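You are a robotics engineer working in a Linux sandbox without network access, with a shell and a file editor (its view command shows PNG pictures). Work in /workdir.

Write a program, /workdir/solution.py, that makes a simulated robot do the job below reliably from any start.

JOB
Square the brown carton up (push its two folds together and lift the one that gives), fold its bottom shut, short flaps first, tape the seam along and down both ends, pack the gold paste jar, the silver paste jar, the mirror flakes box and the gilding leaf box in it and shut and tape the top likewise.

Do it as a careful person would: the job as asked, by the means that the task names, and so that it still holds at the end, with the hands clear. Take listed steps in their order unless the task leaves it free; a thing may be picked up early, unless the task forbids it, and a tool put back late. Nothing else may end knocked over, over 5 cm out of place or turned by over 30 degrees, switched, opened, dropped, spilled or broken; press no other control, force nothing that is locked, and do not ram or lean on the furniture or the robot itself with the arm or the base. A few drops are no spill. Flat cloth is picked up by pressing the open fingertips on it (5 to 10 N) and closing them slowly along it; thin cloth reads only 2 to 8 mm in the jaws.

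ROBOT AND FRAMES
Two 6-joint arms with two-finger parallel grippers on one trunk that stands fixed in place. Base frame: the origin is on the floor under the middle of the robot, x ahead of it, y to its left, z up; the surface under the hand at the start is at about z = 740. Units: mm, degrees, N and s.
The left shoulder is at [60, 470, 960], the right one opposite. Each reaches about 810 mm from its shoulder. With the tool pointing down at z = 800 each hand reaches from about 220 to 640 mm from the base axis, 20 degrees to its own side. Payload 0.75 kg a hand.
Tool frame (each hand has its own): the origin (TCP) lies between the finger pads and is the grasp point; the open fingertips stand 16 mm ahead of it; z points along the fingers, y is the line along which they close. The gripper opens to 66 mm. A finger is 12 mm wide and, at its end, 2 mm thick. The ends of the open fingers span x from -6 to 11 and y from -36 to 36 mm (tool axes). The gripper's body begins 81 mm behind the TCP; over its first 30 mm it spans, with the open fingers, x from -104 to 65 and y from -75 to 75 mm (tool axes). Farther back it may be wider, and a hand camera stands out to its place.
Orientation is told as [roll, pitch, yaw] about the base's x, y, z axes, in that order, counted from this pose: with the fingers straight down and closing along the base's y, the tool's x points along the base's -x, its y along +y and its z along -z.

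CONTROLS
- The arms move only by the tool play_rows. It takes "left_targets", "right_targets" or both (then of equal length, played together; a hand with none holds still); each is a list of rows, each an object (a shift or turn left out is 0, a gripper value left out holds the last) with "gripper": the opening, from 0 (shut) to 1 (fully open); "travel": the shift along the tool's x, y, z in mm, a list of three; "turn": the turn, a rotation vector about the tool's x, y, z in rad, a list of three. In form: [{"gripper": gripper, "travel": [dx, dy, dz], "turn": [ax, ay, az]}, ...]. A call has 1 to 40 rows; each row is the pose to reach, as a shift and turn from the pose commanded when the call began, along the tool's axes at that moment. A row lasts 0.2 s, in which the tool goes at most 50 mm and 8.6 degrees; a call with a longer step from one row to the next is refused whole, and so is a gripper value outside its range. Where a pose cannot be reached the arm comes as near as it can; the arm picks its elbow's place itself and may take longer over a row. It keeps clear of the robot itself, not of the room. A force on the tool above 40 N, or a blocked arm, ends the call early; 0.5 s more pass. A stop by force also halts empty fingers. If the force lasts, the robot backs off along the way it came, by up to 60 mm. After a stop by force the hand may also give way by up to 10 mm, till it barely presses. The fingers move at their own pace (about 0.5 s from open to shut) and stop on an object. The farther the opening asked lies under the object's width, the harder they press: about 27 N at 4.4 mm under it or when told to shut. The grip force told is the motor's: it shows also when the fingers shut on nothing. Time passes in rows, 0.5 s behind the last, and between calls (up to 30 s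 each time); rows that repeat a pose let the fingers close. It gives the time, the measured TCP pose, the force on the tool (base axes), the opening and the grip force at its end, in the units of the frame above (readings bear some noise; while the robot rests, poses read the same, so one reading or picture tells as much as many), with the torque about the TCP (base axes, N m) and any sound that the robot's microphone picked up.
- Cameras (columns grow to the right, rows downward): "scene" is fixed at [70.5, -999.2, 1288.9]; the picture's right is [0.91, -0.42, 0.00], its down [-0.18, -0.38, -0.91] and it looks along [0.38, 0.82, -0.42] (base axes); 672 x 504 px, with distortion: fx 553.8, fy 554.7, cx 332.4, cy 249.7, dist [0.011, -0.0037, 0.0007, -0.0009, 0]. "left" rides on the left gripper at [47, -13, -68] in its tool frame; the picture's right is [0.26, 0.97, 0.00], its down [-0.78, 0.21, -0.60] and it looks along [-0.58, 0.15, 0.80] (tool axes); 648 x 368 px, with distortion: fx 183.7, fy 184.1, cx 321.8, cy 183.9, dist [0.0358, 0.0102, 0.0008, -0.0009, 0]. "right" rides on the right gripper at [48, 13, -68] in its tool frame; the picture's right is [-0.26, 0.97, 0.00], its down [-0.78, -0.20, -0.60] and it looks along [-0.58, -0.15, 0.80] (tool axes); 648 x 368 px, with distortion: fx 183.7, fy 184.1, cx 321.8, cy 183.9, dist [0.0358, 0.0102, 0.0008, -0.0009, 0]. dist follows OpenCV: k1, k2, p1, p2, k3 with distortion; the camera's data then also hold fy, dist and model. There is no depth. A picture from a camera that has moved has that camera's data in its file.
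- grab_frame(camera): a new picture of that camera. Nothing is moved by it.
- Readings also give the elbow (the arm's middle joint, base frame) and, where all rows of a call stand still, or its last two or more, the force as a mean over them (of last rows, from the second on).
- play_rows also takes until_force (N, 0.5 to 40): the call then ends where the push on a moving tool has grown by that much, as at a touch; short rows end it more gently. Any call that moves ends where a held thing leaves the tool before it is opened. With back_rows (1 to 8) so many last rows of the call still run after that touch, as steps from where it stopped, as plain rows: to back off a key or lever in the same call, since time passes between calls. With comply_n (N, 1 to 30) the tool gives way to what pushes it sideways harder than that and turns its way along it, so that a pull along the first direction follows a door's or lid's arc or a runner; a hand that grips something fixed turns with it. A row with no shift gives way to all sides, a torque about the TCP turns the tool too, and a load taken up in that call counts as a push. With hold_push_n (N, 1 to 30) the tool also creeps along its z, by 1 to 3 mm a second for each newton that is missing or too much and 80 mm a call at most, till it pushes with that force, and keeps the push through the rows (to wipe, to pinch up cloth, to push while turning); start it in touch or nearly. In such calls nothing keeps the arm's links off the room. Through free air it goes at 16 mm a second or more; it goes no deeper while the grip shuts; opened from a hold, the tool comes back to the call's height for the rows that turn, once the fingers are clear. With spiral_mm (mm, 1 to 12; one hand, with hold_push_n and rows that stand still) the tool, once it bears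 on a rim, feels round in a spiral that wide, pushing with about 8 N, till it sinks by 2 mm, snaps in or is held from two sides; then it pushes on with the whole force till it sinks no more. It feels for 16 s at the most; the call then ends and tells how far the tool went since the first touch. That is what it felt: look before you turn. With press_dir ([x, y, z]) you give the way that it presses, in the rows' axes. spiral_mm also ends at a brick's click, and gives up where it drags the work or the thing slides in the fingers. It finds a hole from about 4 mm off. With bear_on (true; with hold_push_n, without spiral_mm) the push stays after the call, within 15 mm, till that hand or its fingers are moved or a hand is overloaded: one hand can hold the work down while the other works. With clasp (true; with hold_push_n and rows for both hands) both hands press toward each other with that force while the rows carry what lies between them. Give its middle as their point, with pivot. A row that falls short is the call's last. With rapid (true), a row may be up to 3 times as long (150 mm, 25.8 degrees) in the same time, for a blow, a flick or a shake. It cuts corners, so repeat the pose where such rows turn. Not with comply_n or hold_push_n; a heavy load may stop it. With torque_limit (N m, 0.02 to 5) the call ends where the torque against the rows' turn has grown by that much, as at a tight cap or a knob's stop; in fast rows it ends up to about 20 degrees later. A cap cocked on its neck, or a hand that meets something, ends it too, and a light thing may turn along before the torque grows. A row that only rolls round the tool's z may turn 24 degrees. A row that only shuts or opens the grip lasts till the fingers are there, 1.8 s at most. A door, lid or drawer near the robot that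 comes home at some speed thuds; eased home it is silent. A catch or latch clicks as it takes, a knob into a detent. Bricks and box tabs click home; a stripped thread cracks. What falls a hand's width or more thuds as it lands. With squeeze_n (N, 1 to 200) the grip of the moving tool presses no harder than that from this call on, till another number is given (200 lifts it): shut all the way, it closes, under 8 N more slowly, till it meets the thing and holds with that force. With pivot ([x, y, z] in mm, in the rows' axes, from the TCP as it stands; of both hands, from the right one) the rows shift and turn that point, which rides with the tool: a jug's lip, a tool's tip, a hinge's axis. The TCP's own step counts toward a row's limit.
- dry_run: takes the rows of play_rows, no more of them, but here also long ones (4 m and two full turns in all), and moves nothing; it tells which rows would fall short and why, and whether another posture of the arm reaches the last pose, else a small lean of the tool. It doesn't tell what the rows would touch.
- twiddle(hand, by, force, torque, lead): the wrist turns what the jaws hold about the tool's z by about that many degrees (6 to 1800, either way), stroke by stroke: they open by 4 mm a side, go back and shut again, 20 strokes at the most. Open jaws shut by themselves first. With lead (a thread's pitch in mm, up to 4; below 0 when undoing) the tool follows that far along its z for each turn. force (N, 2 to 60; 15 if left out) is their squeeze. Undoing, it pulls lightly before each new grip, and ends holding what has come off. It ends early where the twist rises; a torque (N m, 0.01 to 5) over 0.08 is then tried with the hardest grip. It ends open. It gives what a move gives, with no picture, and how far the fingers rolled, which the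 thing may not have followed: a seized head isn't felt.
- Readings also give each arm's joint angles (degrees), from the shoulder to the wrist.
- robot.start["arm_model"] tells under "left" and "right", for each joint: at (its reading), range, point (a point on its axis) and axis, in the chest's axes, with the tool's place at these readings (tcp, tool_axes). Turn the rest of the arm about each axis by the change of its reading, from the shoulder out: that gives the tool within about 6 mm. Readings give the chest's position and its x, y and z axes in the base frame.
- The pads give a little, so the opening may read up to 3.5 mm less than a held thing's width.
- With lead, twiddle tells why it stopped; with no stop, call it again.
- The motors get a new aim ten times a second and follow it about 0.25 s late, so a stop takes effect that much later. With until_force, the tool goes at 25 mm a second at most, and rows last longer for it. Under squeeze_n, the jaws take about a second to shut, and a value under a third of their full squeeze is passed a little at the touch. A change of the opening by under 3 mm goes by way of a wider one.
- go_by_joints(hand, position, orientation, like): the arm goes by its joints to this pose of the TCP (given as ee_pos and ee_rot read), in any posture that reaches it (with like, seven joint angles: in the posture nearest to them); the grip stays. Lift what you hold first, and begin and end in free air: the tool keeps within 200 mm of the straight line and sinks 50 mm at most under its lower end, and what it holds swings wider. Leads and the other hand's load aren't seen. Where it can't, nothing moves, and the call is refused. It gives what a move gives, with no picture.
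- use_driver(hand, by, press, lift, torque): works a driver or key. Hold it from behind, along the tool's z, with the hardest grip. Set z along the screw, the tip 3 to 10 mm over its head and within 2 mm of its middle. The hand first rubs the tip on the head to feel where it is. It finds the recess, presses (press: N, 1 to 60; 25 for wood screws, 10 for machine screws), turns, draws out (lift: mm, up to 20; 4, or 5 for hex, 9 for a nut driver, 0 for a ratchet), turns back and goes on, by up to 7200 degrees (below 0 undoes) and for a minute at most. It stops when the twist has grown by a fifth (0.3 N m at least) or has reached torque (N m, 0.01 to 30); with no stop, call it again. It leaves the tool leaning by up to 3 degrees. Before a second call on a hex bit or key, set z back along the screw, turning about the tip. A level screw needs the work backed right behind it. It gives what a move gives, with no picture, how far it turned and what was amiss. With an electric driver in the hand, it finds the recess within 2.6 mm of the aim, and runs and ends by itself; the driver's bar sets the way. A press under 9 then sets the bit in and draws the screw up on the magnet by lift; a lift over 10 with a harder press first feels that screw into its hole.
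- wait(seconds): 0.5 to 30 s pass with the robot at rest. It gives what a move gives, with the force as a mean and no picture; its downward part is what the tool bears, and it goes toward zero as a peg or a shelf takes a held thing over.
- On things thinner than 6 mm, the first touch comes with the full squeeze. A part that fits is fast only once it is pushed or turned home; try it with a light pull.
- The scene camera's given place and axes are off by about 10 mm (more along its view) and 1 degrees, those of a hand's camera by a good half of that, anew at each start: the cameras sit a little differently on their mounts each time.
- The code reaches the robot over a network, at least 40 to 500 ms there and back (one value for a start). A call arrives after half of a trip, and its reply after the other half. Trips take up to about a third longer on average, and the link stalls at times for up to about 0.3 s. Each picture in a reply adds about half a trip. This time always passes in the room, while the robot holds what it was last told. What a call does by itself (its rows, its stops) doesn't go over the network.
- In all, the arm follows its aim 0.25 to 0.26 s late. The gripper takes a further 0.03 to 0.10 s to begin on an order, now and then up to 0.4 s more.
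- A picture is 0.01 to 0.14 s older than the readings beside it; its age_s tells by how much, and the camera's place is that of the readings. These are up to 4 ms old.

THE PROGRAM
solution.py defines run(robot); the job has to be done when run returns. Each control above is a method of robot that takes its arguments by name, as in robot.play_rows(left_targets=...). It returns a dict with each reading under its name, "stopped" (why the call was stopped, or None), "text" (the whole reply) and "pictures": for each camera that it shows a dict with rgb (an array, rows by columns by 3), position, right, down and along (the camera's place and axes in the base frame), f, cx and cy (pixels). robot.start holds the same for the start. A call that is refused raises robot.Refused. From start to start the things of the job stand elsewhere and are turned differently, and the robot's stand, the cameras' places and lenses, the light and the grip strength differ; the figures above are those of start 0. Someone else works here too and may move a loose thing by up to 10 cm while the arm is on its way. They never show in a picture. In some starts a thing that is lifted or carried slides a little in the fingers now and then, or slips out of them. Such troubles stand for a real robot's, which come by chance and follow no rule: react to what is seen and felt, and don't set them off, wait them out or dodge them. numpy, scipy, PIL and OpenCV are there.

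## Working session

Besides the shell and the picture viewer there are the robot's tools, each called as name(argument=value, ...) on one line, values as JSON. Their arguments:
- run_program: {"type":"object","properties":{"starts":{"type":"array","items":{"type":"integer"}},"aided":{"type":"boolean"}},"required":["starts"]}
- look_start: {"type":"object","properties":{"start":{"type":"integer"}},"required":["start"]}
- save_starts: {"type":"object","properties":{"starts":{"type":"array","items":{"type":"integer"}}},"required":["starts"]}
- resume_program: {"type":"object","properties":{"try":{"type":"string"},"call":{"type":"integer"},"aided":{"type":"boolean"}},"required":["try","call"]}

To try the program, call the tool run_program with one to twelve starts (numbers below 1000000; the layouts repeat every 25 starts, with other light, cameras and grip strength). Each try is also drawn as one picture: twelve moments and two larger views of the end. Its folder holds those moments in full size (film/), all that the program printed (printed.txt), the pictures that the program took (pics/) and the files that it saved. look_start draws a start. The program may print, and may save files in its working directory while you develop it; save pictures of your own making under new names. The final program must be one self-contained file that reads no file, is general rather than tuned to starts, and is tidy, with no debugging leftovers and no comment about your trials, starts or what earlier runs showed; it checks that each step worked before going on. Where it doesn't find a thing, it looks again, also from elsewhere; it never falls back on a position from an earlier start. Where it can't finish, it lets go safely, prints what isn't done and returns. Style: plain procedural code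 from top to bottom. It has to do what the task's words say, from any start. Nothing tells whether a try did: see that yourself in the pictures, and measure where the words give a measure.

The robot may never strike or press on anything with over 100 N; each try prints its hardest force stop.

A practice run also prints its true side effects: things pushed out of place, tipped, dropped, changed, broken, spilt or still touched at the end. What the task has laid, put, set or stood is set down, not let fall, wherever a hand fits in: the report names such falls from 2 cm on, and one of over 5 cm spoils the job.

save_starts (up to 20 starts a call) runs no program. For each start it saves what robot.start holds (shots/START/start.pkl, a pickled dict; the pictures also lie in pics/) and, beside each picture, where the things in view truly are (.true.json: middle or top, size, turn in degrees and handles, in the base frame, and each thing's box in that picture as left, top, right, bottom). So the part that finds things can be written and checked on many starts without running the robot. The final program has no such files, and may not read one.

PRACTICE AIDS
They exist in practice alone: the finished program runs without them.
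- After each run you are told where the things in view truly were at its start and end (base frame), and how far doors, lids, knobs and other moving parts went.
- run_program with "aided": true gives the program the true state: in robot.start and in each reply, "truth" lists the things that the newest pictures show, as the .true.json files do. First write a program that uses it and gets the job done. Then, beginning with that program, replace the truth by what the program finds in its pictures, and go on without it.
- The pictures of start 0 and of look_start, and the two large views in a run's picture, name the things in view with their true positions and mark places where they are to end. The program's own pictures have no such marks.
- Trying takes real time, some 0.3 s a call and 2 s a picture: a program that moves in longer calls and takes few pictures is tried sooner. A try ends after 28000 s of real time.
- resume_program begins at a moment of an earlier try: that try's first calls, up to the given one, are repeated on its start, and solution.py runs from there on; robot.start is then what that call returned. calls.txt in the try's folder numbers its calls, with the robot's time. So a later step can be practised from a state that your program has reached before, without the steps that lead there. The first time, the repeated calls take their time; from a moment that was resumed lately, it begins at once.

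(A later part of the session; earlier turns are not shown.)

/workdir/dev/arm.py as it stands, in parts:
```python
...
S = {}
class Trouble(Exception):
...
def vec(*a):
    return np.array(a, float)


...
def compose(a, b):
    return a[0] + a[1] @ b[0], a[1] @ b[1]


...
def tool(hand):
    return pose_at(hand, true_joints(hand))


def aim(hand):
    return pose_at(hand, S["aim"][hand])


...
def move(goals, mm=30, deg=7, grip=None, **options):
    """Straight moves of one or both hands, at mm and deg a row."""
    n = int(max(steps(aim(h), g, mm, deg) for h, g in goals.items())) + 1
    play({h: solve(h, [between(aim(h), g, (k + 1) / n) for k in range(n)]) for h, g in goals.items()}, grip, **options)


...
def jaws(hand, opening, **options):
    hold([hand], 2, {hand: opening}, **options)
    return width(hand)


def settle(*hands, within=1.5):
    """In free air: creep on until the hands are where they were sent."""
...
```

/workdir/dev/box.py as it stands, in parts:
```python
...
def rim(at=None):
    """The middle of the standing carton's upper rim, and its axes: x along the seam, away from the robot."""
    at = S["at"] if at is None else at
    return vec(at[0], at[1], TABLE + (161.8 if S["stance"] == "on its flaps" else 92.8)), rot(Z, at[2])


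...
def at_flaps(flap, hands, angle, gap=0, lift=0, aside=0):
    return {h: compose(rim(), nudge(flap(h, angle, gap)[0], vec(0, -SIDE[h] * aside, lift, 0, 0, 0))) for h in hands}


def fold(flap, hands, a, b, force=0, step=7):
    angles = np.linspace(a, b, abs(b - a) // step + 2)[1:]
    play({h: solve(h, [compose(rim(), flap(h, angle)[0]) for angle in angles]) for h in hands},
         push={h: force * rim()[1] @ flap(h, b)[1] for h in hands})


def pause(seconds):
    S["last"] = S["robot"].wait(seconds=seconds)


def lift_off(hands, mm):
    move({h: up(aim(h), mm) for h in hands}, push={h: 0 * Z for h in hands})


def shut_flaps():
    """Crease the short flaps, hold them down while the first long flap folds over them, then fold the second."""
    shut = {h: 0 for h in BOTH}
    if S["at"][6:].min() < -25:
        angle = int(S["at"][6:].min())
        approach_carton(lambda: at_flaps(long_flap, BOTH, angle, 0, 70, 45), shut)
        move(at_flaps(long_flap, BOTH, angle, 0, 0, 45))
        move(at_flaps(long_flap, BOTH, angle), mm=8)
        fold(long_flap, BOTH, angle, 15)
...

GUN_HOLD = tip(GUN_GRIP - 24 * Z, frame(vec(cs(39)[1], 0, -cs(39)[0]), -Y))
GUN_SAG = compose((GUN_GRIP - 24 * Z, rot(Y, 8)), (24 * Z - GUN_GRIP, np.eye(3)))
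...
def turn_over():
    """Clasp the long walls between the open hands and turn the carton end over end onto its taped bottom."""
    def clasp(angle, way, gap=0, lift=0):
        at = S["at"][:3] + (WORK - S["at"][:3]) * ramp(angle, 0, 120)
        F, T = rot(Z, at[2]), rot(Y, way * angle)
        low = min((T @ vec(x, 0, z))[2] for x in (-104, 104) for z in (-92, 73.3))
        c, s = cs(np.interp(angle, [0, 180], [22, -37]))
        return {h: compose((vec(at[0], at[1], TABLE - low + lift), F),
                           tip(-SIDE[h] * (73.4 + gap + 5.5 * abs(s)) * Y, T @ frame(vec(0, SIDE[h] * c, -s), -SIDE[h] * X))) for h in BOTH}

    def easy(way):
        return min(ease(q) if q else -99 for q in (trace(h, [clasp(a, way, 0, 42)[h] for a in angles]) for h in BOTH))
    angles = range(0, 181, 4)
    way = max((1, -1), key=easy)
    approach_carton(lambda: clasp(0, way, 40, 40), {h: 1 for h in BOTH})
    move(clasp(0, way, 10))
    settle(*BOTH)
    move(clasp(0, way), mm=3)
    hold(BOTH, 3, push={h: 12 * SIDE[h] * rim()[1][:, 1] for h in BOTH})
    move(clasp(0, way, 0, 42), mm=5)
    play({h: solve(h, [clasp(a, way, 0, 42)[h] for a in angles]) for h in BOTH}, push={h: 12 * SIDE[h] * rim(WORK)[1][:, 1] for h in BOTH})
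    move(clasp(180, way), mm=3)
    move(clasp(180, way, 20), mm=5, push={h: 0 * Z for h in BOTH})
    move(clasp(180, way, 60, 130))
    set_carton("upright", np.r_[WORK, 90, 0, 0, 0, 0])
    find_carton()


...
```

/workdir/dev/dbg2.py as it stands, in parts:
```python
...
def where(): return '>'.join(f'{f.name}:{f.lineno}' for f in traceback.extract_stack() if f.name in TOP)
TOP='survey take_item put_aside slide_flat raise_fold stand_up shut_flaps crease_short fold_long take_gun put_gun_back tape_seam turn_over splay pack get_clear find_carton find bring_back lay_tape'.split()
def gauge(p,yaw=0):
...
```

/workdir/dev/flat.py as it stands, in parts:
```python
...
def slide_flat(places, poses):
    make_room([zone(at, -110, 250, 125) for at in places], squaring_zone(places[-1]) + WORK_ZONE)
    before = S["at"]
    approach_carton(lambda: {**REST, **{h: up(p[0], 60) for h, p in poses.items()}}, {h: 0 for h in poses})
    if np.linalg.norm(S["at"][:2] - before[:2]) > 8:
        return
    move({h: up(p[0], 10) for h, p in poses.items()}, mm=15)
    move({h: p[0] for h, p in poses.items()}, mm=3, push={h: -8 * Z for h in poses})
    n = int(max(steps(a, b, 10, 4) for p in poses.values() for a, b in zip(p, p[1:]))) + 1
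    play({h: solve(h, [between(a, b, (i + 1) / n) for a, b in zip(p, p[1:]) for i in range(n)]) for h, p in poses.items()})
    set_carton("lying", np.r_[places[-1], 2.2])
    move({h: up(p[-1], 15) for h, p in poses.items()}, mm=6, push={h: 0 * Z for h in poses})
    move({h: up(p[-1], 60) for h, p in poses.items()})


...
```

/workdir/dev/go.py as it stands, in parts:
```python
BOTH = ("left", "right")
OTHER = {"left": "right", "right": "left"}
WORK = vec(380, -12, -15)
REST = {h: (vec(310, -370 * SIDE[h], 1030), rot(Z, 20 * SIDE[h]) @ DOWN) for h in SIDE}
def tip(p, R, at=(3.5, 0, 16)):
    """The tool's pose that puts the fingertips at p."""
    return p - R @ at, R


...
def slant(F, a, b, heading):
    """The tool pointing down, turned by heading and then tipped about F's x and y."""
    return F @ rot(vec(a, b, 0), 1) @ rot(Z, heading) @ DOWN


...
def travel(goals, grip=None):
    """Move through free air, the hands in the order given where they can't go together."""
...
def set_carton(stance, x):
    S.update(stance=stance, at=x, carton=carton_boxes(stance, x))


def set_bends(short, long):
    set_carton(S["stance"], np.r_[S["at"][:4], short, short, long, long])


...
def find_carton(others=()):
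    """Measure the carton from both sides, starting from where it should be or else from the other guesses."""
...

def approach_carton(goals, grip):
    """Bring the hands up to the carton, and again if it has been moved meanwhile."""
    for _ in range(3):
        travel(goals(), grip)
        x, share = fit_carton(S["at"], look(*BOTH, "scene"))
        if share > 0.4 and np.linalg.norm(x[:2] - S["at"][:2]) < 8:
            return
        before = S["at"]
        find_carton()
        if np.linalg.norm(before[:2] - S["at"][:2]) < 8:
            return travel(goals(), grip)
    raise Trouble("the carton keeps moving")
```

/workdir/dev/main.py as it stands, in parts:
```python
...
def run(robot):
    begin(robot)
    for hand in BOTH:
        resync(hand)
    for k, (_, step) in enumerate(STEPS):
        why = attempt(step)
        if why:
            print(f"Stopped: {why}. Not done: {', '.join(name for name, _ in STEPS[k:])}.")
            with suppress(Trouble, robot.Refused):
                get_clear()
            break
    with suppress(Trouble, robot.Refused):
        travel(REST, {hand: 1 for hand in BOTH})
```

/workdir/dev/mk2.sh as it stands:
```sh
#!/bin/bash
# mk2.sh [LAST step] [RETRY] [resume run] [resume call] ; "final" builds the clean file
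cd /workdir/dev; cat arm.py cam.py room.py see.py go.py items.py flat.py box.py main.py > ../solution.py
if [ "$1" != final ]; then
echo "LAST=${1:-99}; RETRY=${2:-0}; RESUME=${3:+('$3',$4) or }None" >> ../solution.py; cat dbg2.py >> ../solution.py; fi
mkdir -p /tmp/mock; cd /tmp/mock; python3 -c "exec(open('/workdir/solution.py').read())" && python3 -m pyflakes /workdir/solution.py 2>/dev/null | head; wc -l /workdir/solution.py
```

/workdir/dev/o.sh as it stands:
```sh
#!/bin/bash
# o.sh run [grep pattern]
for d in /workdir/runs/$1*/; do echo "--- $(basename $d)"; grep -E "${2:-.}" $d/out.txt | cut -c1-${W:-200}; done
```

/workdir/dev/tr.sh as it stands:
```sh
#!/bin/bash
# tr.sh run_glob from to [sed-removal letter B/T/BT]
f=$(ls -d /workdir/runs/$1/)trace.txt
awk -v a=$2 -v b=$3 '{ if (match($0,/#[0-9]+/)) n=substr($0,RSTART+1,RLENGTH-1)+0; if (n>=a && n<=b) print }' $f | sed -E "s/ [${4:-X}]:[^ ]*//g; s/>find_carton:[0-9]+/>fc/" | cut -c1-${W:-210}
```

```bash
cd /workdir/dev; python3 - <<'E'
s=open('box.py').read()
a=s.index('def shut_flaps():'); b=s.index('GUN_HOLD =')
s=s[:a]+'''def raise_long():
    """Bring the splayed long flaps upright again, out of the hands' way."""
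    angle = int(S["at"][6:].min())
    approach_carton(lambda: at_flaps(long_flap, BOTH, angle, 0, 70, 45), SHUT)
    move(at_flaps(long_flap, BOTH, angle, 0, 0, 45))
    move(at_flaps(long_flap, BOTH, angle), mm=8)
    fold(long_flap, BOTH, angle, 15)
    fold(long_flap, BOTH, 15, -30, 0, 12)
    lift_off(BOTH, 70)
    set_bends(0, -6)
    find_carton()


def fold_short():
    """Fold both short flaps well past level, since they spring back."""
    approach_carton(lambda: at_flaps(short_flap, BOTH, -8, 14, 15, 45), SHUT)
    move(at_flaps(short_flap, BOTH, -8, 4), mm=15)
    fold(short_flap, BOTH, -8, 80, 4)
    fold(short_flap, BOTH, 80, 130, 6)
    pause(3)
    fold(short_flap, BOTH, 130, 55, 0, 12)
    lift_off(BOTH, 65)
    set_bends(75, S["at"][6:].mean())
    find_carton()
    if S["at"][4:6].min() < 55:
        raise Trouble("the short flaps didn't fold")


def crease_short(end):
    """In the empty carton: pinch a short flap toward its wall, so that it stays level by itself."""
    def pinch(z):
        return {"right": compose(rim(), tip(vec(90.4 * end, 46, z - 3.9), slant(np.eye(3), 29, 0, 90)))}
    approach_carton(lambda: {"left": REST["left"], **pinch(45)}, {"right": 0.7})
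    settle("right", within=2.5)
    move(pinch(-40), mm=9)
    jaws("right", 0.39)
    pause(2)
    jaws("right", 0.6)
    move(pinch(45), mm=12)


def hold_short_and_fold_long():
    """In the full carton: hold the short flaps down while the first long flap folds over them, then fold the second."""
    def holder(z):
        return {"left": compose(rim(), tip(vec(0, 25, z - 3.9), slant(np.eye(3), -8, 0, 90)))}
    approach_carton(lambda: {**at_flaps(long_flap, ["right"], -25, 10, 50), **holder(95)}, {"left": 1, "right": 0})
    move({**at_flaps(long_flap, ["right"], -25, 6), **holder(40)}, mm=20)
    settle("left")
    move(holder(-15), mm=5, push={"left": -3 * Z})
    fold(long_flap, ["right"], -25, 62, 5)
    move(holder(30), mm=12, push={"left": 0 * Z})
    move(holder(95))
    fold(long_flap, ["right"], 62, 70, 5)
    set_carton(S["stance"], np.r_[S["at"][:4], 88, 88, 70, S["at"][7]])
    travel(at_flaps(long_flap, ["left"], -25, 16, 50), SHUT)
    move(at_flaps(long_flap, ["left"], -25, 12))
    fold(long_flap, ["left"], -25, 70, 4)


def shut_flaps():
    if S["at"][6:].min() < -25:
        raise_long()
    fold_short()
    if S["stance"] == "upright":
        hold_short_and_fold_long()
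    else:
        for end in 1, -1:
            crease_short(end)
        set_bends(88, 0)
        find_carton()
        approach_carton(lambda: at_flaps(long_flap, BOTH, -12, 10, 50), SHUT)
        move(at_flaps(long_flap, BOTH, -12, 4), mm=20)
        fold(long_flap, BOTH, -12, 70, 5)
    fold(long_flap, BOTH, 70, 90, 11, 4)
    pause(5)
    proud = max(tool(h)[0][2] - aim(h)[0][2] for h in BOTH)
    fold(long_flap, BOTH, 90, 25, 0, 10)
    lift_off(BOTH, 50)
    set_bends(88, 45)
    find_carton()
    if proud > 10 or S["at"][6:].min() < 30:
        raise Trouble("the flaps didn't fold down")


'''+s[b:]
open('box.py','w').write(s)
s=open('go.py').read()
s=s.replace('''WORK = vec(380''','''SHUT, OPEN = dict.fromkeys(BOTH, 0), dict.fromkeys(BOTH, 1)
WORK = vec(380''')
s=s.replace('''def approach_carton(''','''def same_place(a, b):
    return np.linalg.norm(a[:2] - b[:2]) < 8 and abs(a[2] - b[2]) < 3.5


def approach_carton(''').replace('''np.linalg.norm(x[:2] - S["at"][:2]) < 8:''','same_place(x, S["at"]):').replace('''np.linalg.norm(before[:2] - S["at"][:2]) < 8:''','same_place(before, S["at"]):')
open('go.py','w').write(s)
for f in 'box.py','main.py','flat.py':
    s=open(f).read().replace('{h: 1 for h in BOTH}','OPEN').replace('{hand: 1 for hand in BOTH}','OPEN').replace('np.linalg.norm(S["at"][:2] - before[:2]) > 8','not same_place(before, S["at"])'); open(f,'w').write(s)
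s=open('dbg2.py').read().replace("crease_short fold_long","crease_short fold_short raise_long hold_short_and_fold_long"); open('dbg2.py','w').write(s)
E
./mk2.sh 99 0
```

```text
1797 /workdir/solution.py
```

run_program(starts=[50,51,55,57], aided=true)

```text
start 50: the program ran to its end; ended at 229 s after 125 calls; force stops 0; side effects: kit carton right is still touched; kit carton right bottom is still touched; picture: runs/045_start50/film.png
truly, at the start (base frame, mm): gold paste jar middle [598.0, 205.0, 758.0], turned -50.0 degrees; brown carton inside top [293.0, -78.0, 813.0], turned -74.0 degrees; silver paste jar middle [368.0, 260.0, 758.0], turned -60.0 degrees; mirror flakes box middle [598.0, 105.0, 757.0], turned -165.0 degrees; gilding leaf box middle [406.0, 113.0, 754.0], turned -152.0 degrees; brown carton left wall middle [323.0, -38.0, 748.0], turned to 2.0 degrees (shut 90.0, open 0.0); brown carton back wall middle [371.0, -202.0, 751.0], turned to 178.0 degrees (shut 90.0, open 0.0); brown carton left bottom flap middle [248.0, -60.0, 748.0], turned to 0.0 degrees (shut 90.0, open 0.0); brown carton front bottom flap middle [253.0, -90.0, 742.0], turned to 0.0 degrees (shut 90.0, open 0.0); brown carton left top flap middle [397.0, -17.0, 748.0], turned to 0.0 degrees (shut 90.0, open 0.0); brown carton front top flap middle [409.0, -44.0, 742.0], turned to 0.0 degrees (shut 90.0, open 0.0); brown carton back bottom flap middle [293.0, -224.0, 751.0], turned to 0.0 degrees (shut 90.0, open 0.0); brown carton back top flap middle [449.0, -179.0, 751.0], turned to 0.0 degrees (shut 90.0, open 0.0); brown carton right wall middle [379.0, -231.0, 744.0], turned to 2.0 degrees (shut 90.0, open 0.0); brown carton right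 bottom flap middle [305.0, -252.0, 744.0], turned to -0.0 degrees (shut 90.0, open 0.0); brown carton right top flap middle [454.0, -209.0, 744.0], turned to -0.0 degrees (shut 90.0, open 0.0)
truly, at the end (base frame, mm): brown carton middle [407.0, 53.0, 857.0], turned 167.0 degrees; gold paste jar middle [598.0, 205.0, 758.0], turned -50.0 degrees; brown carton inside top [390.0, -17.0, 896.0], turned 167.0 degrees; silver paste jar middle [368.0, 260.0, 758.0], turned -60.0 degrees; mirror flakes box middle [598.0, 105.0, 757.0], turned -165.0 degrees; gilding leaf box middle [495.0, 213.0, 754.0], turned 149.0 degrees; brown carton right bottom flap middle [305.0, 3.0, 867.0], turned to 150.6 degrees (shut 90.0, open 0.0); brown carton right wall middle [288.0, 7.0, 857.0], turned to 87.2 degrees (shut 90.0, open 0.0); brown carton right top flap middle [288.0, 7.0, 779.0], turned to 0.0 degrees (shut 90.0, open 0.0); brown carton front bottom flap middle [407.0, 53.0, 938.0], turned to -1.4 degrees (shut 90.0, open 0.0); brown carton front top flap middle [406.0, 52.0, 775.0], turned to 0.8 degrees (shut 90.0, open 0.0); brown carton back wall middle [367.0, -85.0, 857.0], turned to 92.8 degrees (shut 90.0, open 0.0); brown carton back bottom flap middle [367.0, -86.0, 938.0], turned to -1.4 degrees (shut 90.0, open 0.0); brown carton left bottom flap middle [452.0, -30.0, 900.0], turned to 87.6 degrees (shut 90.0, open 0.0); brown carton back top flap middle [367.0, -85.0, 775.0], turned to 0.3 degrees (shut 90.0, open 0.0); brown carton left wall middle [486.0, -40.0, 856.0], turned to 87.2 degrees (shut 90.0, open 0.0)
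truly, parts that move: brown carton left wall turns from 90 (shut) to 0 (open) degrees: 2 at the start, 2 to 135 on the way, 87.2 at the end; brown carton back wall turns from 90 (shut) to 0 (open) degrees: 178 at the start, 45 to 178 on the way, 92.8 at the end; brown carton left bottom flap turns from 90 (shut) to 0 (open) degrees: 0 at the start, 0 to 151.8 on the way, 87.6 at the end; brown carton front bottom flap turns from 90 (shut) to 0 (open) degrees: 0 at the start, -2 to 0.1 on the way, -1.4 at the end; brown carton left top flap turns from 90 (shut) to 0 (open) degrees: 0 at the start, 0 to 0 on the way, 0 at the end; brown carton front top flap turns from 90 (shut) to 0 (open) degrees: 0 at the start, 0 to 3 on the way, 0.8 at the end; brown carton back bottom flap turns from 90 (shut) to 0 (open) degrees: 0 at the start, -10 to 0.5 on the way, -1.4 at the end; brown carton back top flap turns from 90 (shut) to 0 (open) degrees: 0 at the start, -0.5 to 0.3 on the way, 0.3 at the end
halt

start 51: the program ran to its end; ended at 119 s after 76 calls; force stops 0; side effects: none; picture: runs/045_start51/film.png
truly, at the start (base frame, mm): gold paste jar middle [563.0, 130.0, 758.0], turned 138.0 degrees; brown carton inside top [387.0, -211.0, 813.0], turned -39.0 degrees; silver paste jar middle [474.0, 141.0, 758.0], turned 152.0 degrees; mirror flakes box middle [506.0, -13.0, 757.0], turned -113.0 degrees; gilding leaf box middle [374.0, 139.0, 754.0], turned 121.0 degrees; brown carton left bottom flap middle [340.0, -222.0, 748.0], turned to 0.0 degrees (shut 90.0, open 0.0); brown carton left wall middle [389.0, -162.0, 748.0], turned to 2.0 degrees (shut 90.0, open 0.0); brown carton front bottom flap middle [361.0, -244.0, 742.0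], turned to 0.0 degrees (shut 90.0, open 0.0); brown carton left top flap middle [438.0, -102.0, 748.0], turned to 0.0 degrees (shut 90.0, open 0.0); brown carton front top flap middle [463.0, -118.0, 742.0], turned to 0.0 degrees (shut 90.0, open 0.0); brown carton back bottom flap middle [469.0, -332.0, 751.0], turned to 0.0 degrees (shut 90.0, open 0.0); brown carton back wall middle [521.0, -269.0, 751.0], turned to 178.0 degrees (shut 90.0, open 0.0); brown carton right bottom flap middle [495.0, -348.0, 744.0], turned to -0.0 degrees (shut 90.0, open 0.0); brown carton back top flap middle [572.0, -206.0, 751.0], turned to 0.0 degrees (shut 90.0, open 0.0); brown carton right top flap middle [593.0, -228.0, 744.0], turned to -0.0 degrees (shut 90.0, open 0.0); red tape gun middle [429.0, -476.0, 769.0], turned 22.0 degrees
truly, at the end (base frame, mm): brown carton middle [333.0, -137.0, 742.0], turned -30.0 degrees; gold paste jar middle [563.0, 130.0, 758.0], turned 138.0 degrees; silver paste jar middle [472.0, 178.0, 758.0], turned 155.0 degrees; mirror flakes box middle [303.0, -327.0, 757.0], turned 160.0 degrees; gilding leaf box middle [374.0, 139.0, 754.0], turned 121.0 degrees; brown carton back bottom flap middle [412.0, -278.0, 751.0], turned to 0.0 degrees (shut 90.0, open 0.0); brown carton front bottom flap middle [292.0, -207.0, 742.0], turned to 0.1 degrees (shut 90.0, open 0.0); brown carton left bottom flap middle [268.0, -189.0, 748.0], turned to 0.0 degrees (shut 90.0, open 0.0); brown carton right bottom flap middle [440.0, -290.0, 744.0], turned to -0.0 degrees (shut 90.0, open 0.0); brown carton back wall middle [454.0, -208.0, 751.0], turned to 178.0 degrees (shut 90.0, open 0.0); red tape gun middle [429.0, -476.0, 769.0], turned 22.0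 degrees; brown carton left wall middle [307.0, -122.0, 748.0], turned to 2.0 degrees (shut 90.0, open 0.0); brown carton right wall middle [480.0, -224.0, 744.0], turned to 2.0 degrees (shut 90.0, open 0.0); brown carton back top flap middle [495.0, -138.0, 751.0], turned to 0.0 degrees (shut 90.0, open 0.0); brown carton front top flap middle [374.0, -67.0, 742.0], turned to 0.1 degrees (shut 90.0, open 0.0); brown carton left top flap middle [346.0, -55.0, 748.0], turned to 0.0 degrees (shut 90.0, open 0.0)
truly, parts that move: brown carton left bottom flap turns from 90 (shut) to 0 (open) degrees: 0 at the start, 0 to 0 on the way, 0 at the end; brown carton left wall turns from 90 (shut) to 0 (open) degrees: 2 at the start, 2 to 2 on the way, 2 at the end; brown carton front bottom flap turns from 90 (shut) to 0 (open) degrees: 0 at the start, 0 to 0.1 on the way, 0.1 at the end; brown carton left top flap turns from 90 (shut) to 0 (open) degrees: 0 at the start, 0 to 0 on the way, 0 at the end; brown carton front top flap turns from 90 (shut) to 0 (open) degrees: 0 at the start, 0 to 0.1 on the way, 0.1 at the end; brown carton back bottom flap turns from 90 (shut) to 0 (open) degrees: 0 at the start, 0 to 0 on the way, 0 at the end; brown carton back wall turns from 90 (shut) to 0 (open) degrees: 178 at the start, 178 to 178 on the way, 178 at the end; brown carton right bottom flap turns from 90 (shut) to 0 (open) degrees: -0 at the start, -0 to -0 on the way, -0 at the end
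halt

start 55: the program ran to its end; ended at 278 s after 170 calls; force stops 1, the hardest at 40 N; side effects: kit carton back bottom is still touched; kit carton front bottom is still touched; kit gun is still touched; picture: runs/045_start55/film.png
truly, at the start (base frame, mm): brown carton middle [350.0, -120.0, 742.0], turned -85.0 degrees; gold paste jar middle [514.0, 111.0, 758.0], turned 76.0 degrees; brown carton inside top [310.0, -123.0, 813.0], turned -85.0 degrees; silver paste jar middle [278.0, 116.0, 758.0], turned 64.0 degrees; mirror flakes box middle [611.0, 84.0, 757.0], turned 2.0 degrees; gilding leaf box middle [560.0, -101.0, 754.0], turned -116.0 degrees; brown carton back wall middle [362.0, -259.0, 751.0], turned to 178.0 degrees (shut 90.0, open 0.0); brown carton back bottom flap middle [281.0, -266.0, 751.0], turned to 0.0 degrees (shut 90.0, open 0.0); brown carton back top flap middle [443.0, -252.0, 751.0], turned to 0.0 degrees (shut 90.0, open 0.0); brown carton left wall middle [347.0, -90.0, 748.0], turned to 2.0 degrees (shut 90.0, open 0.0); brown carton left top flap middle [424.0, -83.0, 748.0], turned to 0.0 degrees (shut 90.0, open 0.0); brown carton front bottom flap middle [269.0, -126.0, 742.0], turned to 0.0 degrees (shut 90.0, open 0.0); brown carton left bottom flap middle [270.0, -96.0, 748.0], turned to 0.0 degrees (shut 90.0, open 0.0); brown carton front top flap middle [431.0, -113.0, 742.0], turned to 0.0 degrees (shut 90.0, open 0.0); red tape gun middle [450.0, -538.0, 769.0], turned 3.0 degrees
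truly, at the end (base frame, mm): brown carton middle [402.0, 56.0, 856.0], turned 172.0 degrees; gold paste jar middle [514.0, 111.0, 758.0], turned 76.0 degrees; brown carton inside top [393.0, -15.0, 896.0], turned 172.0 degrees; mirror flakes box middle [611.0, 84.0, 757.0], turned 2.0 degrees; gilding leaf box middle [552.0, -178.0, 754.0], turned -150.0 degrees; brown carton right bottom flap middle [326.0, -6.0, 898.0], turned to 90.0 degrees (shut 90.0, open 0.0); brown carton back bottom flap middle [386.0, -51.0, 910.0], turned to 78.0 degrees (shut 90.0, open 0.0); brown carton front bottom flap middle [398.0, 21.0, 908.0], turned to 80.9 degrees (shut 90.0, open 0.0); red tape gun middle [552.0, -38.0, 939.0], turned -61.0 degrees; brown carton right wall middle [291.0, -1.0, 856.0], turned to 89.1 degrees (shut 90.0, open 0.0); brown carton back wall middle [381.0, -86.0, 856.0], turned to 90.9 degrees (shut 90.0, open 0.0); brown carton left bottom flap middle [457.0, -23.0, 899.0], turned to 89.2 degrees (shut 90.0, open 0.0); brown carton left wall middle [492.0, -29.0, 856.0], turned to 89.1 degrees (shut 90.0, open 0.0); brown carton right top flap middle [291.0, -1.0, 779.0], turned to -0.0 degrees (shut 90.0, open 0.0); brown carton back top flap middle [381.0, -86.0, 775.0], turned to 0.3 degrees (shut 90.0, open 0.0); brown carton front top flap middle [402.0, 56.0, 775.0], turned to 0.9 degrees (shut 90.0, open 0.0)
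truly, parts that move: brown carton back wall turns from 90 (shut) to 0 (open) degrees: 178 at the start, 45 to 178 on the way, 90.9 at the end; brown carton back bottom flap turns from 90 (shut) to 0 (open) degrees: 0 at the start, -9.1 to 90.4 on the way, 78 at the end; brown carton back top flap turns from 90 (shut) to 0 (open) degrees: 0 at the start, -0.8 to 0.4 on the way, 0.3 at the end; brown carton left wall turns from 90 (shut) to 0 (open) degrees: 2 at the start, 2 to 135 on the way, 89.1 at the end; brown carton left top flap turns from 90 (shut) to 0 (open) degrees: 0 at the start, 0 to 0 on the way, -0 at the end; brown carton front bottom flap turns from 90 (shut) to 0 (open) degrees: 0 at the start, -1.1 to 90.4 on the way, 80.9 at the end; brown carton left bottom flap turns from 90 (shut) to 0 (open) degrees: 0 at the start, 0 to 151.8 on the way, 89.2 at the end; brown carton front top flap turns from 90 (shut) to 0 (open) degrees: 0 at the start, 0 to 2.3 on the way, 0.9 at the end
halt

start 57: the program ran to its end; ended at 300 s after 165 calls; force stops 1, the hardest at 40 N; side effects: kit carton back bottom is still touched; kit carton front bottom is still touched; kit gun is still touched; picture: runs/045_start57/film.png
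truly, at the start (base frame, mm): brown carton middle [355.0, -29.0, 742.0], turned -97.0 degrees; gold paste jar middle [338.0, 167.0, 758.0], turned 19.0 degrees; brown carton inside top [315.0, -24.0, 813.0], turned -97.0 degrees; silver paste jar middle [447.0, 137.0, 758.0], turned -123.0 degrees; mirror flakes box middle [610.0, 169.0, 757.0], turned 85.0 degrees; gilding leaf box middle [432.0, 245.0, 754.0], turned -179.0 degrees; brown carton back wall middle [338.0, -168.0, 751.0], turned to 178.0 degrees (shut 90.0, open 0.0); brown carton left wall middle [358.0, 1.0, 748.0], turned to 2.0 degrees (shut 90.0, open 0.0); brown carton back bottom flap middle [257.0, -158.0, 751.0], turned to 0.0 degrees (shut 90.0, open 0.0); brown carton back top flap middle [419.0, -177.0, 751.0], turned to 0.0 degrees (shut 90.0, open 0.0); brown carton right wall middle [335.0, -198.0, 744.0], turned to 2.0 degrees (shut 90.0, open 0.0); brown carton front bottom flap middle [274.0, -19.0, 742.0], turned to 0.0 degrees (shut 90.0, open 0.0); brown carton left bottom flap middle [281.0, 10.0, 748.0], turned to 0.0 degrees (shut 90.0, open 0.0); brown carton front top flap middle [435.0, -38.0, 742.0], turned to 0.0 degrees (shut 90.0, open 0.0); brown carton left top flap middle [435.0, -8.0, 748.0], turned to 0.0 degrees (shut 90.0, open 0.0); brown carton right bottom flap middle [258.0, -188.0, 744.0], turned to -0.0 degrees (shut 90.0, open 0.0)
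truly, at the end (base frame, mm): brown carton middle [402.0, 43.0, 856.0], turned 171.0 degrees; brown carton inside top [391.0, -28.0, 896.0], turned 171.0 degrees; silver paste jar middle [497.0, 179.0, 758.0], turned -115.0 degrees; mirror flakes box middle [610.0, 169.0, 757.0], turned 85.0 degrees; gilding leaf box middle [432.0, 245.0, 754.0], turned -179.0 degrees; brown carton right bottom flap middle [326.0, -18.0, 898.0], turned to 89.8 degrees (shut 90.0, open 0.0); brown carton back bottom flap middle [386.0, -65.0, 908.0], turned to 80.5 degrees (shut 90.0, open 0.0); brown carton front bottom flap middle [396.0, 8.0, 908.0], turned to 81.0 degrees (shut 90.0, open 0.0); red tape gun middle [542.0, -50.0, 943.0], turned -46.0 degrees; brown carton right wall middle [291.0, -13.0, 856.0], turned to 90.3 degrees (shut 90.0, open 0.0); brown carton left bottom flap middle [457.0, -38.0, 899.0], turned to 89.1 degrees (shut 90.0, open 0.0); brown carton back wall middle [381.0, -99.0, 856.0], turned to 89.7 degrees (shut 90.0, open 0.0); brown carton left wall middle [492.0, -44.0, 856.0], turned to 90.3 degrees (shut 90.0, open 0.0); brown carton right top flap middle [291.0, -13.0, 779.0], turned to -0.0 degrees (shut 90.0, open 0.0); brown carton back top flap middle [381.0, -100.0, 775.0], turned to -0.1 degrees (shut 90.0, open 0.0); brown carton front top flap middle [401.0, 42.0, 775.0], turned to 1.2 degrees (shut 90.0, open 0.0)
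truly, parts that move: brown carton back wall turns from 90 (shut) to 0 (open) degrees: 178 at the start, 45 to 178 on the way, 89.7 at the end; brown carton left wall turns from 90 (shut) to 0 (open) degrees: 2 at the start, 2 to 135 on the way, 90.3 at the end; brown carton back bottom flap turns from 90 (shut) to 0 (open) degrees: 0 at the start, -9.3 to 90.4 on the way, 80.5 at the end; brown carton back top flap turns from 90 (shut) to 0 (open) degrees: 0 at the start, -0.7 to 0.6 on the way, -0.1 at the end; brown carton right wall turns from 90 (shut) to 0 (open) degrees: 2 at the start, 2 to 135 on the way, 90.3 at the end; brown carton front bottom flap turns from 90 (shut) to 0 (open) degrees: 0 at the start, -3.2 to 90.3 on the way, 81 at the end; brown carton left bottom flap turns from 90 (shut) to 0 (open) degrees: 0 at the start, 0 to 154.7 on the way, 89.1 at the end; brown carton front top flap turns from 90 (shut) to 0 (open) degrees: 0 at the start, 0 to 2.1 on the way, 1.2 at the end
halt
```

```bash
cd /workdir; dev/o.sh 045 'TROUBLE|STOPPED|stand it'; dev/tr.sh 045_start50 108 125 T; dev/tr.sh 045_start55 130 170 T | grep -v take_gun
```

```text
--- 045_start50
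== #79 144s stand it bottom up C[436 -21 -76 88 74 0] B:0,0,0,0 T:0,0,0,0 
#123 STOPPED shut_flaps:1408>crease_short:1376 stopped in row 2 (right hand): the held thing left the tool; the commanded pose is now the measured one
TROUBLE Trouble('stopped in row 2 (right hand): the held thing left the tool; the commanded pose is now the measured one') [('shut_flaps', 1408), ('crease_short', 1376), ('jaws', 269), ('hold', 265), 
--- 045_start51
#74 STOPPED slide_flat:1210>put_aside:1074>take_item:1030 stopped in row 4 (right hand): the held thing left the tool; the commanded pose is now the measured one
TROUBLE Trouble('stopped in row 4 (right hand): the held thing left the tool; the commanded pose is now the measured one') [('square_up', 1270), ('slide_flat', 1210), ('make_room', 1097), ('put_aside'
--- 045_start55
== #80 129s stand it bottom up C[351 -139 -85 87 74 0] B:0,-0,0,0 T:0,-0,,0 
#168 STOPPED tape_seam:1503 stopped in row 3 (right hand): the force on the tool passed its limit at 40 N (the readings are from after the stop); the commanded pose is now the measured one
TROUBLE Trouble('stopped in row 3 (right hand): the force on the tool passed its limit at 40 N (the readings are from after the stop); the commanded pose is now the measured one') [('tape_seam', 1503)
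--- 045_start57
== #80 140s stand it bottom up C[356 -43 -97 87 74 0] B:0,-0,0,0 T:0,-0,0,0 
#163 STOPPED tape_seam:1503 stopped in row 3 (right hand): the force on the tool passed its limit at 40 N (the readings are from after the stop); the commanded pose is now the measured one
TROUBLE Trouble('stopped in row 3 (right hand): the force on the tool passed its limit at 40 N (the readings are from after the stop); the commanded pose is now the measured one') [('tape_seam', 1503)
>>   #108 fit shut_flaps:1403>fold_short:1364>fc w1 [386 -12 -17 93 75 73 -2 -3] sh0.84 err[ 0.9  0.1 -0.2  0.6] B:75,78,-1,-1
#109 205s shut_flaps:1408>crease_short:1373 L[309 369 1029]e[-1 -1 -1]F[6 -3 1]w66 R[484 0 959]e[0 -1 0]F[-10 -10 -4]w46 C[385 -13 -16 93 116 0] B:75,78,-1,-1  
>>   #112 fit shut_flaps:1408>crease_short:1373 w1 [386 -9 -15 95 75 73 -2 -5] sh0.86 err[0.5 3.1 1.9 2.3] B:75,78,-1,-1
#113 209s shut_flaps:1408>crease_short:1375 R[487 2 883]e[2 1 9]F[2 2 6]w47 C[394 -12 -19 93 116 0] B:132,78,-1,-1  
#114 212s shut_flaps:1408>crease_short:1376 R[487 1 880]e[2 0 6]F[4 3 7]w25 C[387 -15 -16 91 116 0] B:152,78,-1,-1  
#115 214s shut_flaps:1408>crease_short:1377 L[308 370 1029]e[-2 0 -1]F[4 -1 0]w66 R[486 1 878]e[1 0 4]F[-6 -6 4]w26 C[386 -17 -16 93 116 0] B:152,78,-1,-1  
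#116 216s shut_flaps:1408>crease_short:1378 R[485 2 877]e[0 1 3]F[-3 -2 2]w40 C[386 -17 -16 93 116 0] B:145,78,-1,-1  
#117 218s shut_flaps:1408>crease_short:1379 R[485 1 959]e[1 0 0]F[0 0 -4]w39 C[391 -18 -16 93 116 0] B:102,78,-1,-1  
#118 220s shut_flaps:1408>crease_short:1373 L[307 370 1029]e[-3 0 -1]F[3 -2 0]w66 R[310 53 961]e[-1 0 2]F[-5 -9 -2]w46 C[391 -18 -16 93 116 0] B:102,78,-1,-1  
>>   #121 fit shut_flaps:1408>crease_short:1373 w1 [392 -16 -15 93 75 73 -2 3] sh0.68 err[0.1 2.2 0.2 0.3] B:102,78,-1,-1
#122 226s shut_flaps:1408>crease_short:1375 R[312 55 878]e[0 2 4]F[1 2 5]w46 C[380 -9 -11 93 116 0] B:88,134,-1,-1  
>> #123 STOPPED shut_flaps:1408>crease_short:1376 stopped in row 2 (right hand): the held thing left the tool; the commanded pose is now the measured one
#123 227s shut_flaps:1408>crease_short:1376 R[311 55 877]e[0 2 4]F[-1 -1 1]w30 C[385 -14 -13 93 116 0] B:88,148,-1,-1  
#124 228s shut_flaps:1408>crease_short:1376 C[386 -14 -13 93 117 0] B:88,151,-1,-1  
#125 229s shut_flaps:1408>crease_short:1376 C[386 -14 -12 93 116 0] B:88,151,-1,-1  
>> TROUBLE Trouble('stopped in row 2 (right hand): the held thing left the tool; the commanded pose is now the measured one') [('shut_flaps', 1408), ('crease_short', 1376), ('jaws', 269), ('hold', 265), ('play'
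>> END C[386 -14 -12 93 116 0] B:88,151,-1,-1  real 283 calls 125 sim 229.2
>>   #131 fit shut_flaps:1410>fc w1 [382 -12 -11 93 96 91 -2 1] sh0.80 err[ 0.1  0.6 -0.   0.2] B:89,94,-1,-0
#132 214s shut_flaps:1411 L[379 98 1022]e[-1 -1 -1]F[-6 4 -1]w0 R[391 -123 1020]e[-2 1 -2]F[0 0 2]w0 C[382 -13 -11 93 116 0] B:89,94,-1,-0  
>>   #135 fit shut_flaps:1411 w1 [382 -12 -11 93 96 85 -2 1] sh0.84 err[0.1 0.6 0.2 0.4] B:89,94,-1,-0
#136 216s shut_flaps:1412 L[378 92 974]e[-1 -1 1]F[1 0 4]w0 R[394 -118 973]e[0 1 0]F[1 1 4]w0 C[382 -13 -11 93 116 0] B:89,94,-1,-0  
#137 219s shut_flaps:1413 L[368 26 942]e[2 -2 7]F[-2 5 7]w0 R[399 -54 941]e[7 -3 6]F[5 -3 8]w0 C[384 -15 -9 93 116 0] B:89,94,62,67  
#138 221s shut_flaps:1414 L[366 24 920]e[0 0 0]F[4 -3 8]w0 R[393 -47 923]e[0 0 3]F[0 -2 12]w0 C[384 -14 -9 93 116 0] B:90,92,89,90  
#139 226s shut_flaps:1415 L[365 24 919]e[-1 0 -2]F[1 0 10]w0 R[393 -46 923]e[0 1 2]F[0 -3 12]w0 C[384 -14 -9 93 116 0] B:90,92,90,90  
#140 228s shut_flaps:1417 L[370 50 964]e[-1 -2 -1]F[6 -7 -1]w0 R[402 -76 965]e[0 1 0]F[5 6 -2]w0 C[390 -17 -8 91 116 0] B:89,90,52,52  
#141 229s shut_flaps:1418 L[370 51 1014]e[-1 -1 -2]F[0 -2 -4]w0 R[402 -76 1016]e[0 2 0]F[0 0 -4]w0 C[390 -17 -8 91 116 0] B:89,90,52,52  
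#142 232s shut_flaps:1420>fc L[295 140 1084]e[0 -2 -2]F[6 -7 2]w66 R[292 -162 1086]e[1 2 0]F[4 6 1]w66 C[390 -17 -8 91 116 0] B:89,90,52,52  
>>   #145 fit shut_flaps:1420>fc w1 [390 -17 -8 91 92 87 50 51] sh0.75 err[-0.1 -0.4  0.5  0.2] B:89,90,52,52
>> == #145 232s tape the bottom C[390 -17 -8 91 116 0] B:89,90,52,52 
>>   #147 gun [448 -540 4] moved[1 1 -1] sh0.67 err[1.9 0.4 1. ]
>> #157 JOINTS tape_seam:1497 right [-2 -6 84 23 70 60] [31 33 46 29 68 -58]
#157 259s tape_seam:1497 L[352 -13 1006]e[-2 -1 -1]F[-1 5 1]w66 R[490 -422 1177]e[-49 -341 83]F[-6 0 -10]w22 C[390 -17 -8 91 116 0] B:89,90,52,52 gun[-2 3 -1][-2 -1 -2] roller[157 -188 202]  
#158 266s tape_seam:1497 L[352 -14 1006]e[-2 -1 -2]F[-2 3 0]w66 R[542 -83 1084]e[3 -1 -10]F[-2 -1 -2]w22 C[390 -17 -8 91 116 0] B:89,90,52,52 gun[-1 2 1][-3 -1 -2] roller[155 -72 -34]  
>>   #161 fit tape_seam:1497 w1 [390 -17 -8 91 92 87 63 46] sh0.56 err[ 0.1 -0.1  0.1 -0.2] B:89,90,52,52
#162 267s tape_seam:1499 L[353 -12 1005]e[-1 0 -2]F[3 -12 -1]w66 C[390 -17 -8 91 116 0] B:89,90,52,52 gun[-1 1 1][-3 -1 -2] roller[155 -73 -34]  
#163 268s tape_seam:1499 L[353 -12 1009]e[0 0 2]F[0 1 -5]w66 C[390 -17 -8 91 116 0] B:89,90,52,52 gun[0 1 1][-3 -1 -2] roller[155 -73 -35]  
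#164 269s tape_seam:1499 L[354 -12 1009]e[1 0 2]F[-1 1 2]w66 C[390 -17 -8 91 116 0] B:89,90,52,52 gun[-1 2 1][-3 -1 -2] roller[154 -72 -35]  
#165 272s tape_seam:1500 L[354 -12 929]e[1 0 5]F[0 -3 9]w66 C[390 -18 -8 91 116 0] B:89,90,77,73 gun[0 1 1][-5 -1 -2] roller[155 -73 -36]  
#166 274s tape_seam:1501 L[354 -12 922]e[0 1 1]F[1 -2 10]w66 C[390 -18 -8 91 116 0] B:89,90,86,84 gun[-1 2 1][-3 -1 -2] roller[154 -71 -36]  
#167 275s tape_seam:1502 R[539 -21 1059]e[2 0 -8]F[-13 -10 -10]w22 C[390 -18 -8 91 116 0] B:90,90,86,85 gun[0 1 0][0 -1 -2] roller[145 -7 -59]  
>> #168 STOPPED tape_seam:1503 stopped in row 3 (right hand): the force on the tool passed its limit at 40 N (the readings are from after the stop); the commanded pose is now the measured one
#168 276s tape_seam:1503 R[529 -16 1003]e[17 1 -64]F[-10 -8 -8]w22 C[390 -18 -8 91 116 0] B:89,90,85,84 gun[-1 2 1][-2 -1 -2] roller[122 -20 -112]  
#169 277s tape_seam:1503 C[390 -18 -8 91 116 0] B:89,90,82,79 gun[0 2 0][-2 -1 -2] roller[122 -20 -111]  
#170 278s tape_seam:1503 C[390 -18 -8 91 116 0] B:89,90,81,78 gun[-1 2 1][-4 -1 -2] roller[122 -21 -109]  
>> TROUBLE Trouble('stopped in row 3 (right hand): the force on the tool passed its limit at 40 N (the readings are from after the stop); the commanded pose is now the measured one') [('tape_seam', 1503), ('mov
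>> END C[390 -18 -8 91 116 0] B:89,90,81,78  real 347 calls 170 sim 278.0
```

```bash
cd /workdir; ls runs/045_start55 runs/045_start55/film | head -80 | tr '\n' ' '; tail -8 runs/045_start55/calls.txt | cut -c1-300; dev/tr.sh 045_start57 158 165 T; dev/tr.sh 045_start51 69 76 BT
```

```text
runs/045_start55: calls.txt film film.png fits.pkl out.txt pics printed.txt s004_left.jpg s005_right.jpg s007_left.jpg s008_right.jpg s010_left.jpg s011_right.jpg s013_left.jpg s014_right.jpg s016_left.jpg s017_right.jpg s019_left.jpg s020_right.jpg s022_left.jpg s023_right.jpg s025_left.jpg s026_right.jpg s027_scene.jpg s029_left.jpg s039_left.jpg s041_right.jpg s052_right.jpg s054_left.jpg s055_right.jpg s056_scene.jpg s078_left.jpg s079_right.jpg s080_scene.jpg s082_left.jpg s083_right.jpg s084_scene.jpg s093_left.jpg s094_right.jpg s095_scene.jpg s097_left.jpg s098_right.jpg s099_scene.jpg s107_left.jpg s108_right.jpg s109_scene.jpg s111_left.jpg s112_right.jpg s113_scene.jpg s120_left.jpg s121_right.jpg s122_scene.jpg s129_left.jpg s130_right.jpg s131_scene.jpg s133_left.jpg s134_right.jpg s135_scene.jpg s143_left.jpg s144_right.jpg s145_scene.jpg s147_right.jpg s159_left.jpg s160_right.jpg s161_scene.jpg solution.py states.pkl trace.txt  runs/045_start55/film: 00_0s.png 01_30s.png 02_61s.png 03_84s.png 04_95s.png 05_122s.png 06_134s.png 07_162s.png 08_183s.png 163 268.2 s play_rows
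164 269.0 s play_rows
165 272.4 s play_rows
166 273.8 s play_rows
167 275.2 s play_rows
168 276.4 s play_rows
169 277.2 s go_by_joints
170 278.0 s go_by_joints
>>   #158 fit tape_seam:1497 w1 [393 -27 -9 89 88 86 50 53] sh0.75 err[-0.4  0.6 -0.1 -0.8] B:88,90,52,52
#159 290s tape_seam:1499 L[358 -23 1008]e[0 0 0]F[4 -10 0]w66 C[394 -27 -9 90 116 0] B:88,90,52,52 gun[-2 0 -1][0 -1 1] roller[155 -59 -30]  
#160 293s tape_seam:1500 L[358 -23 929]e[0 0 4]F[1 -3 10]w66 C[394 -27 -9 90 116 0] B:89,90,78,77 gun[-3 -1 -1][0 -1 0] roller[153 -60 -31]  
#161 295s tape_seam:1501 L[357 -22 921]e[-1 1 0]F[1 -4 13]w66 C[394 -27 -9 90 116 0] B:90,90,89,88 gun[-3 -1 -1][-1 -1 0] roller[152 -59 -32]  
#162 296s tape_seam:1502 R[538 -32 1062]e[-4 2 -6]F[-15 -10 -10]w22 C[394 -27 -9 90 116 0] B:90,90,89,89 gun[-3 0 -1][0 -1 0] roller[142 -1 -55]  
>> #163 STOPPED tape_seam:1503 stopped in row 3 (right hand): the force on the tool passed its limit at 40 N (the readings are from after the stop); the commanded pose is now the measured one
#163 298s tape_seam:1503 R[523 -28 1005]e[7 3 -62]F[-10 -7 -9]w22 C[394 -27 -9 90 116 0] B:90,90,87,87 gun[-3 0 -2][-2 -1 1] roller[117 -13 -110]  
#164 299s tape_seam:1503 C[394 -27 -9 90 116 0] B:89,90,82,82 gun[-3 0 -2][-1 -1 0] roller[116 -12 -109]  
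#165 300s tape_seam:1503 C[394 -27 -9 90 116 0] B:89,90,81,81 gun[-3 1 -2][-2 -1 0] roller[115 -12 -107]  
>> TROUBLE Trouble('stopped in row 3 (right hand): the force on the tool passed its limit at 40 N (the readings are from after the stop); the commanded pose is now the measured one') [('tape_seam', 1503), ('mov
>> END C[394 -27 -9 90 116 0] B:89,90,81,81  real 357 calls 165 sim 299.9
#69 110s slide_flat:1210>put_aside:1074>take_item:1013 L[311 370 1030]e[1 0 0]F[7 -4 1]w65 R[299 -326 840]e[1 0 1]F[2 1 4]w66 C[332 -137 -30 2 6 0]  
>>   #70 mir slide_flat:1210>put_aside:1074>take_item:1014>find:904 [307 -330 -22] moved[0 0 0] sh0.79 err[-1 0 0]
#71 112s slide_flat:1210>put_aside:1074>take_item:1022 R[301 -329 806]e[-1 -2 0]F[-1 0 4]w66 C[332 -137 -30 2 6 0]  
#72 113s slide_flat:1210>put_aside:1074>take_item:1024 R[305 -330 774]e[-1 0 0]F[0 1 3]w66 C[332 -137 -30 2 6 0]  
#73 115s slide_flat:1210>put_aside:1074>take_item:1025 R[307 -330 774]e[1 -1 0]F[2 0 8]w45 C[332 -137 -30 2 6 0]  
>> #74 STOPPED slide_flat:1210>put_aside:1074>take_item:1030 stopped in row 4 (right hand): the held thing left the tool; the commanded pose is now the measured one
#74 117s slide_flat:1210>put_aside:1074>take_item:1030 R[299 -325 843]e[1 1 0]F[1 0 0]w0 C[332 -137 -30 2 6 0] mir[70 -179 -76]t0 
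#75 118s slide_flat:1210>put_aside:1074>take_item:1030 C[332 -137 -30 2 6 0] mir[70 -179 -76]t0 
#76 119s slide_flat:1210>put_aside:1074>take_item:1030 C[332 -137 -30 2 6 0] mir[70 -179 -76]t0 
>> TROUBLE Trouble('stopped in row 4 (right hand): the held thing left the tool; the commanded pose is now the measured one') [('square_up', 1270), ('slide_flat', 1210), ('make_room', 1097), ('put_aside', 1074)
>> END C[332 -137 -30 2 6 0]  real 169 calls 76 sim 118.6
```

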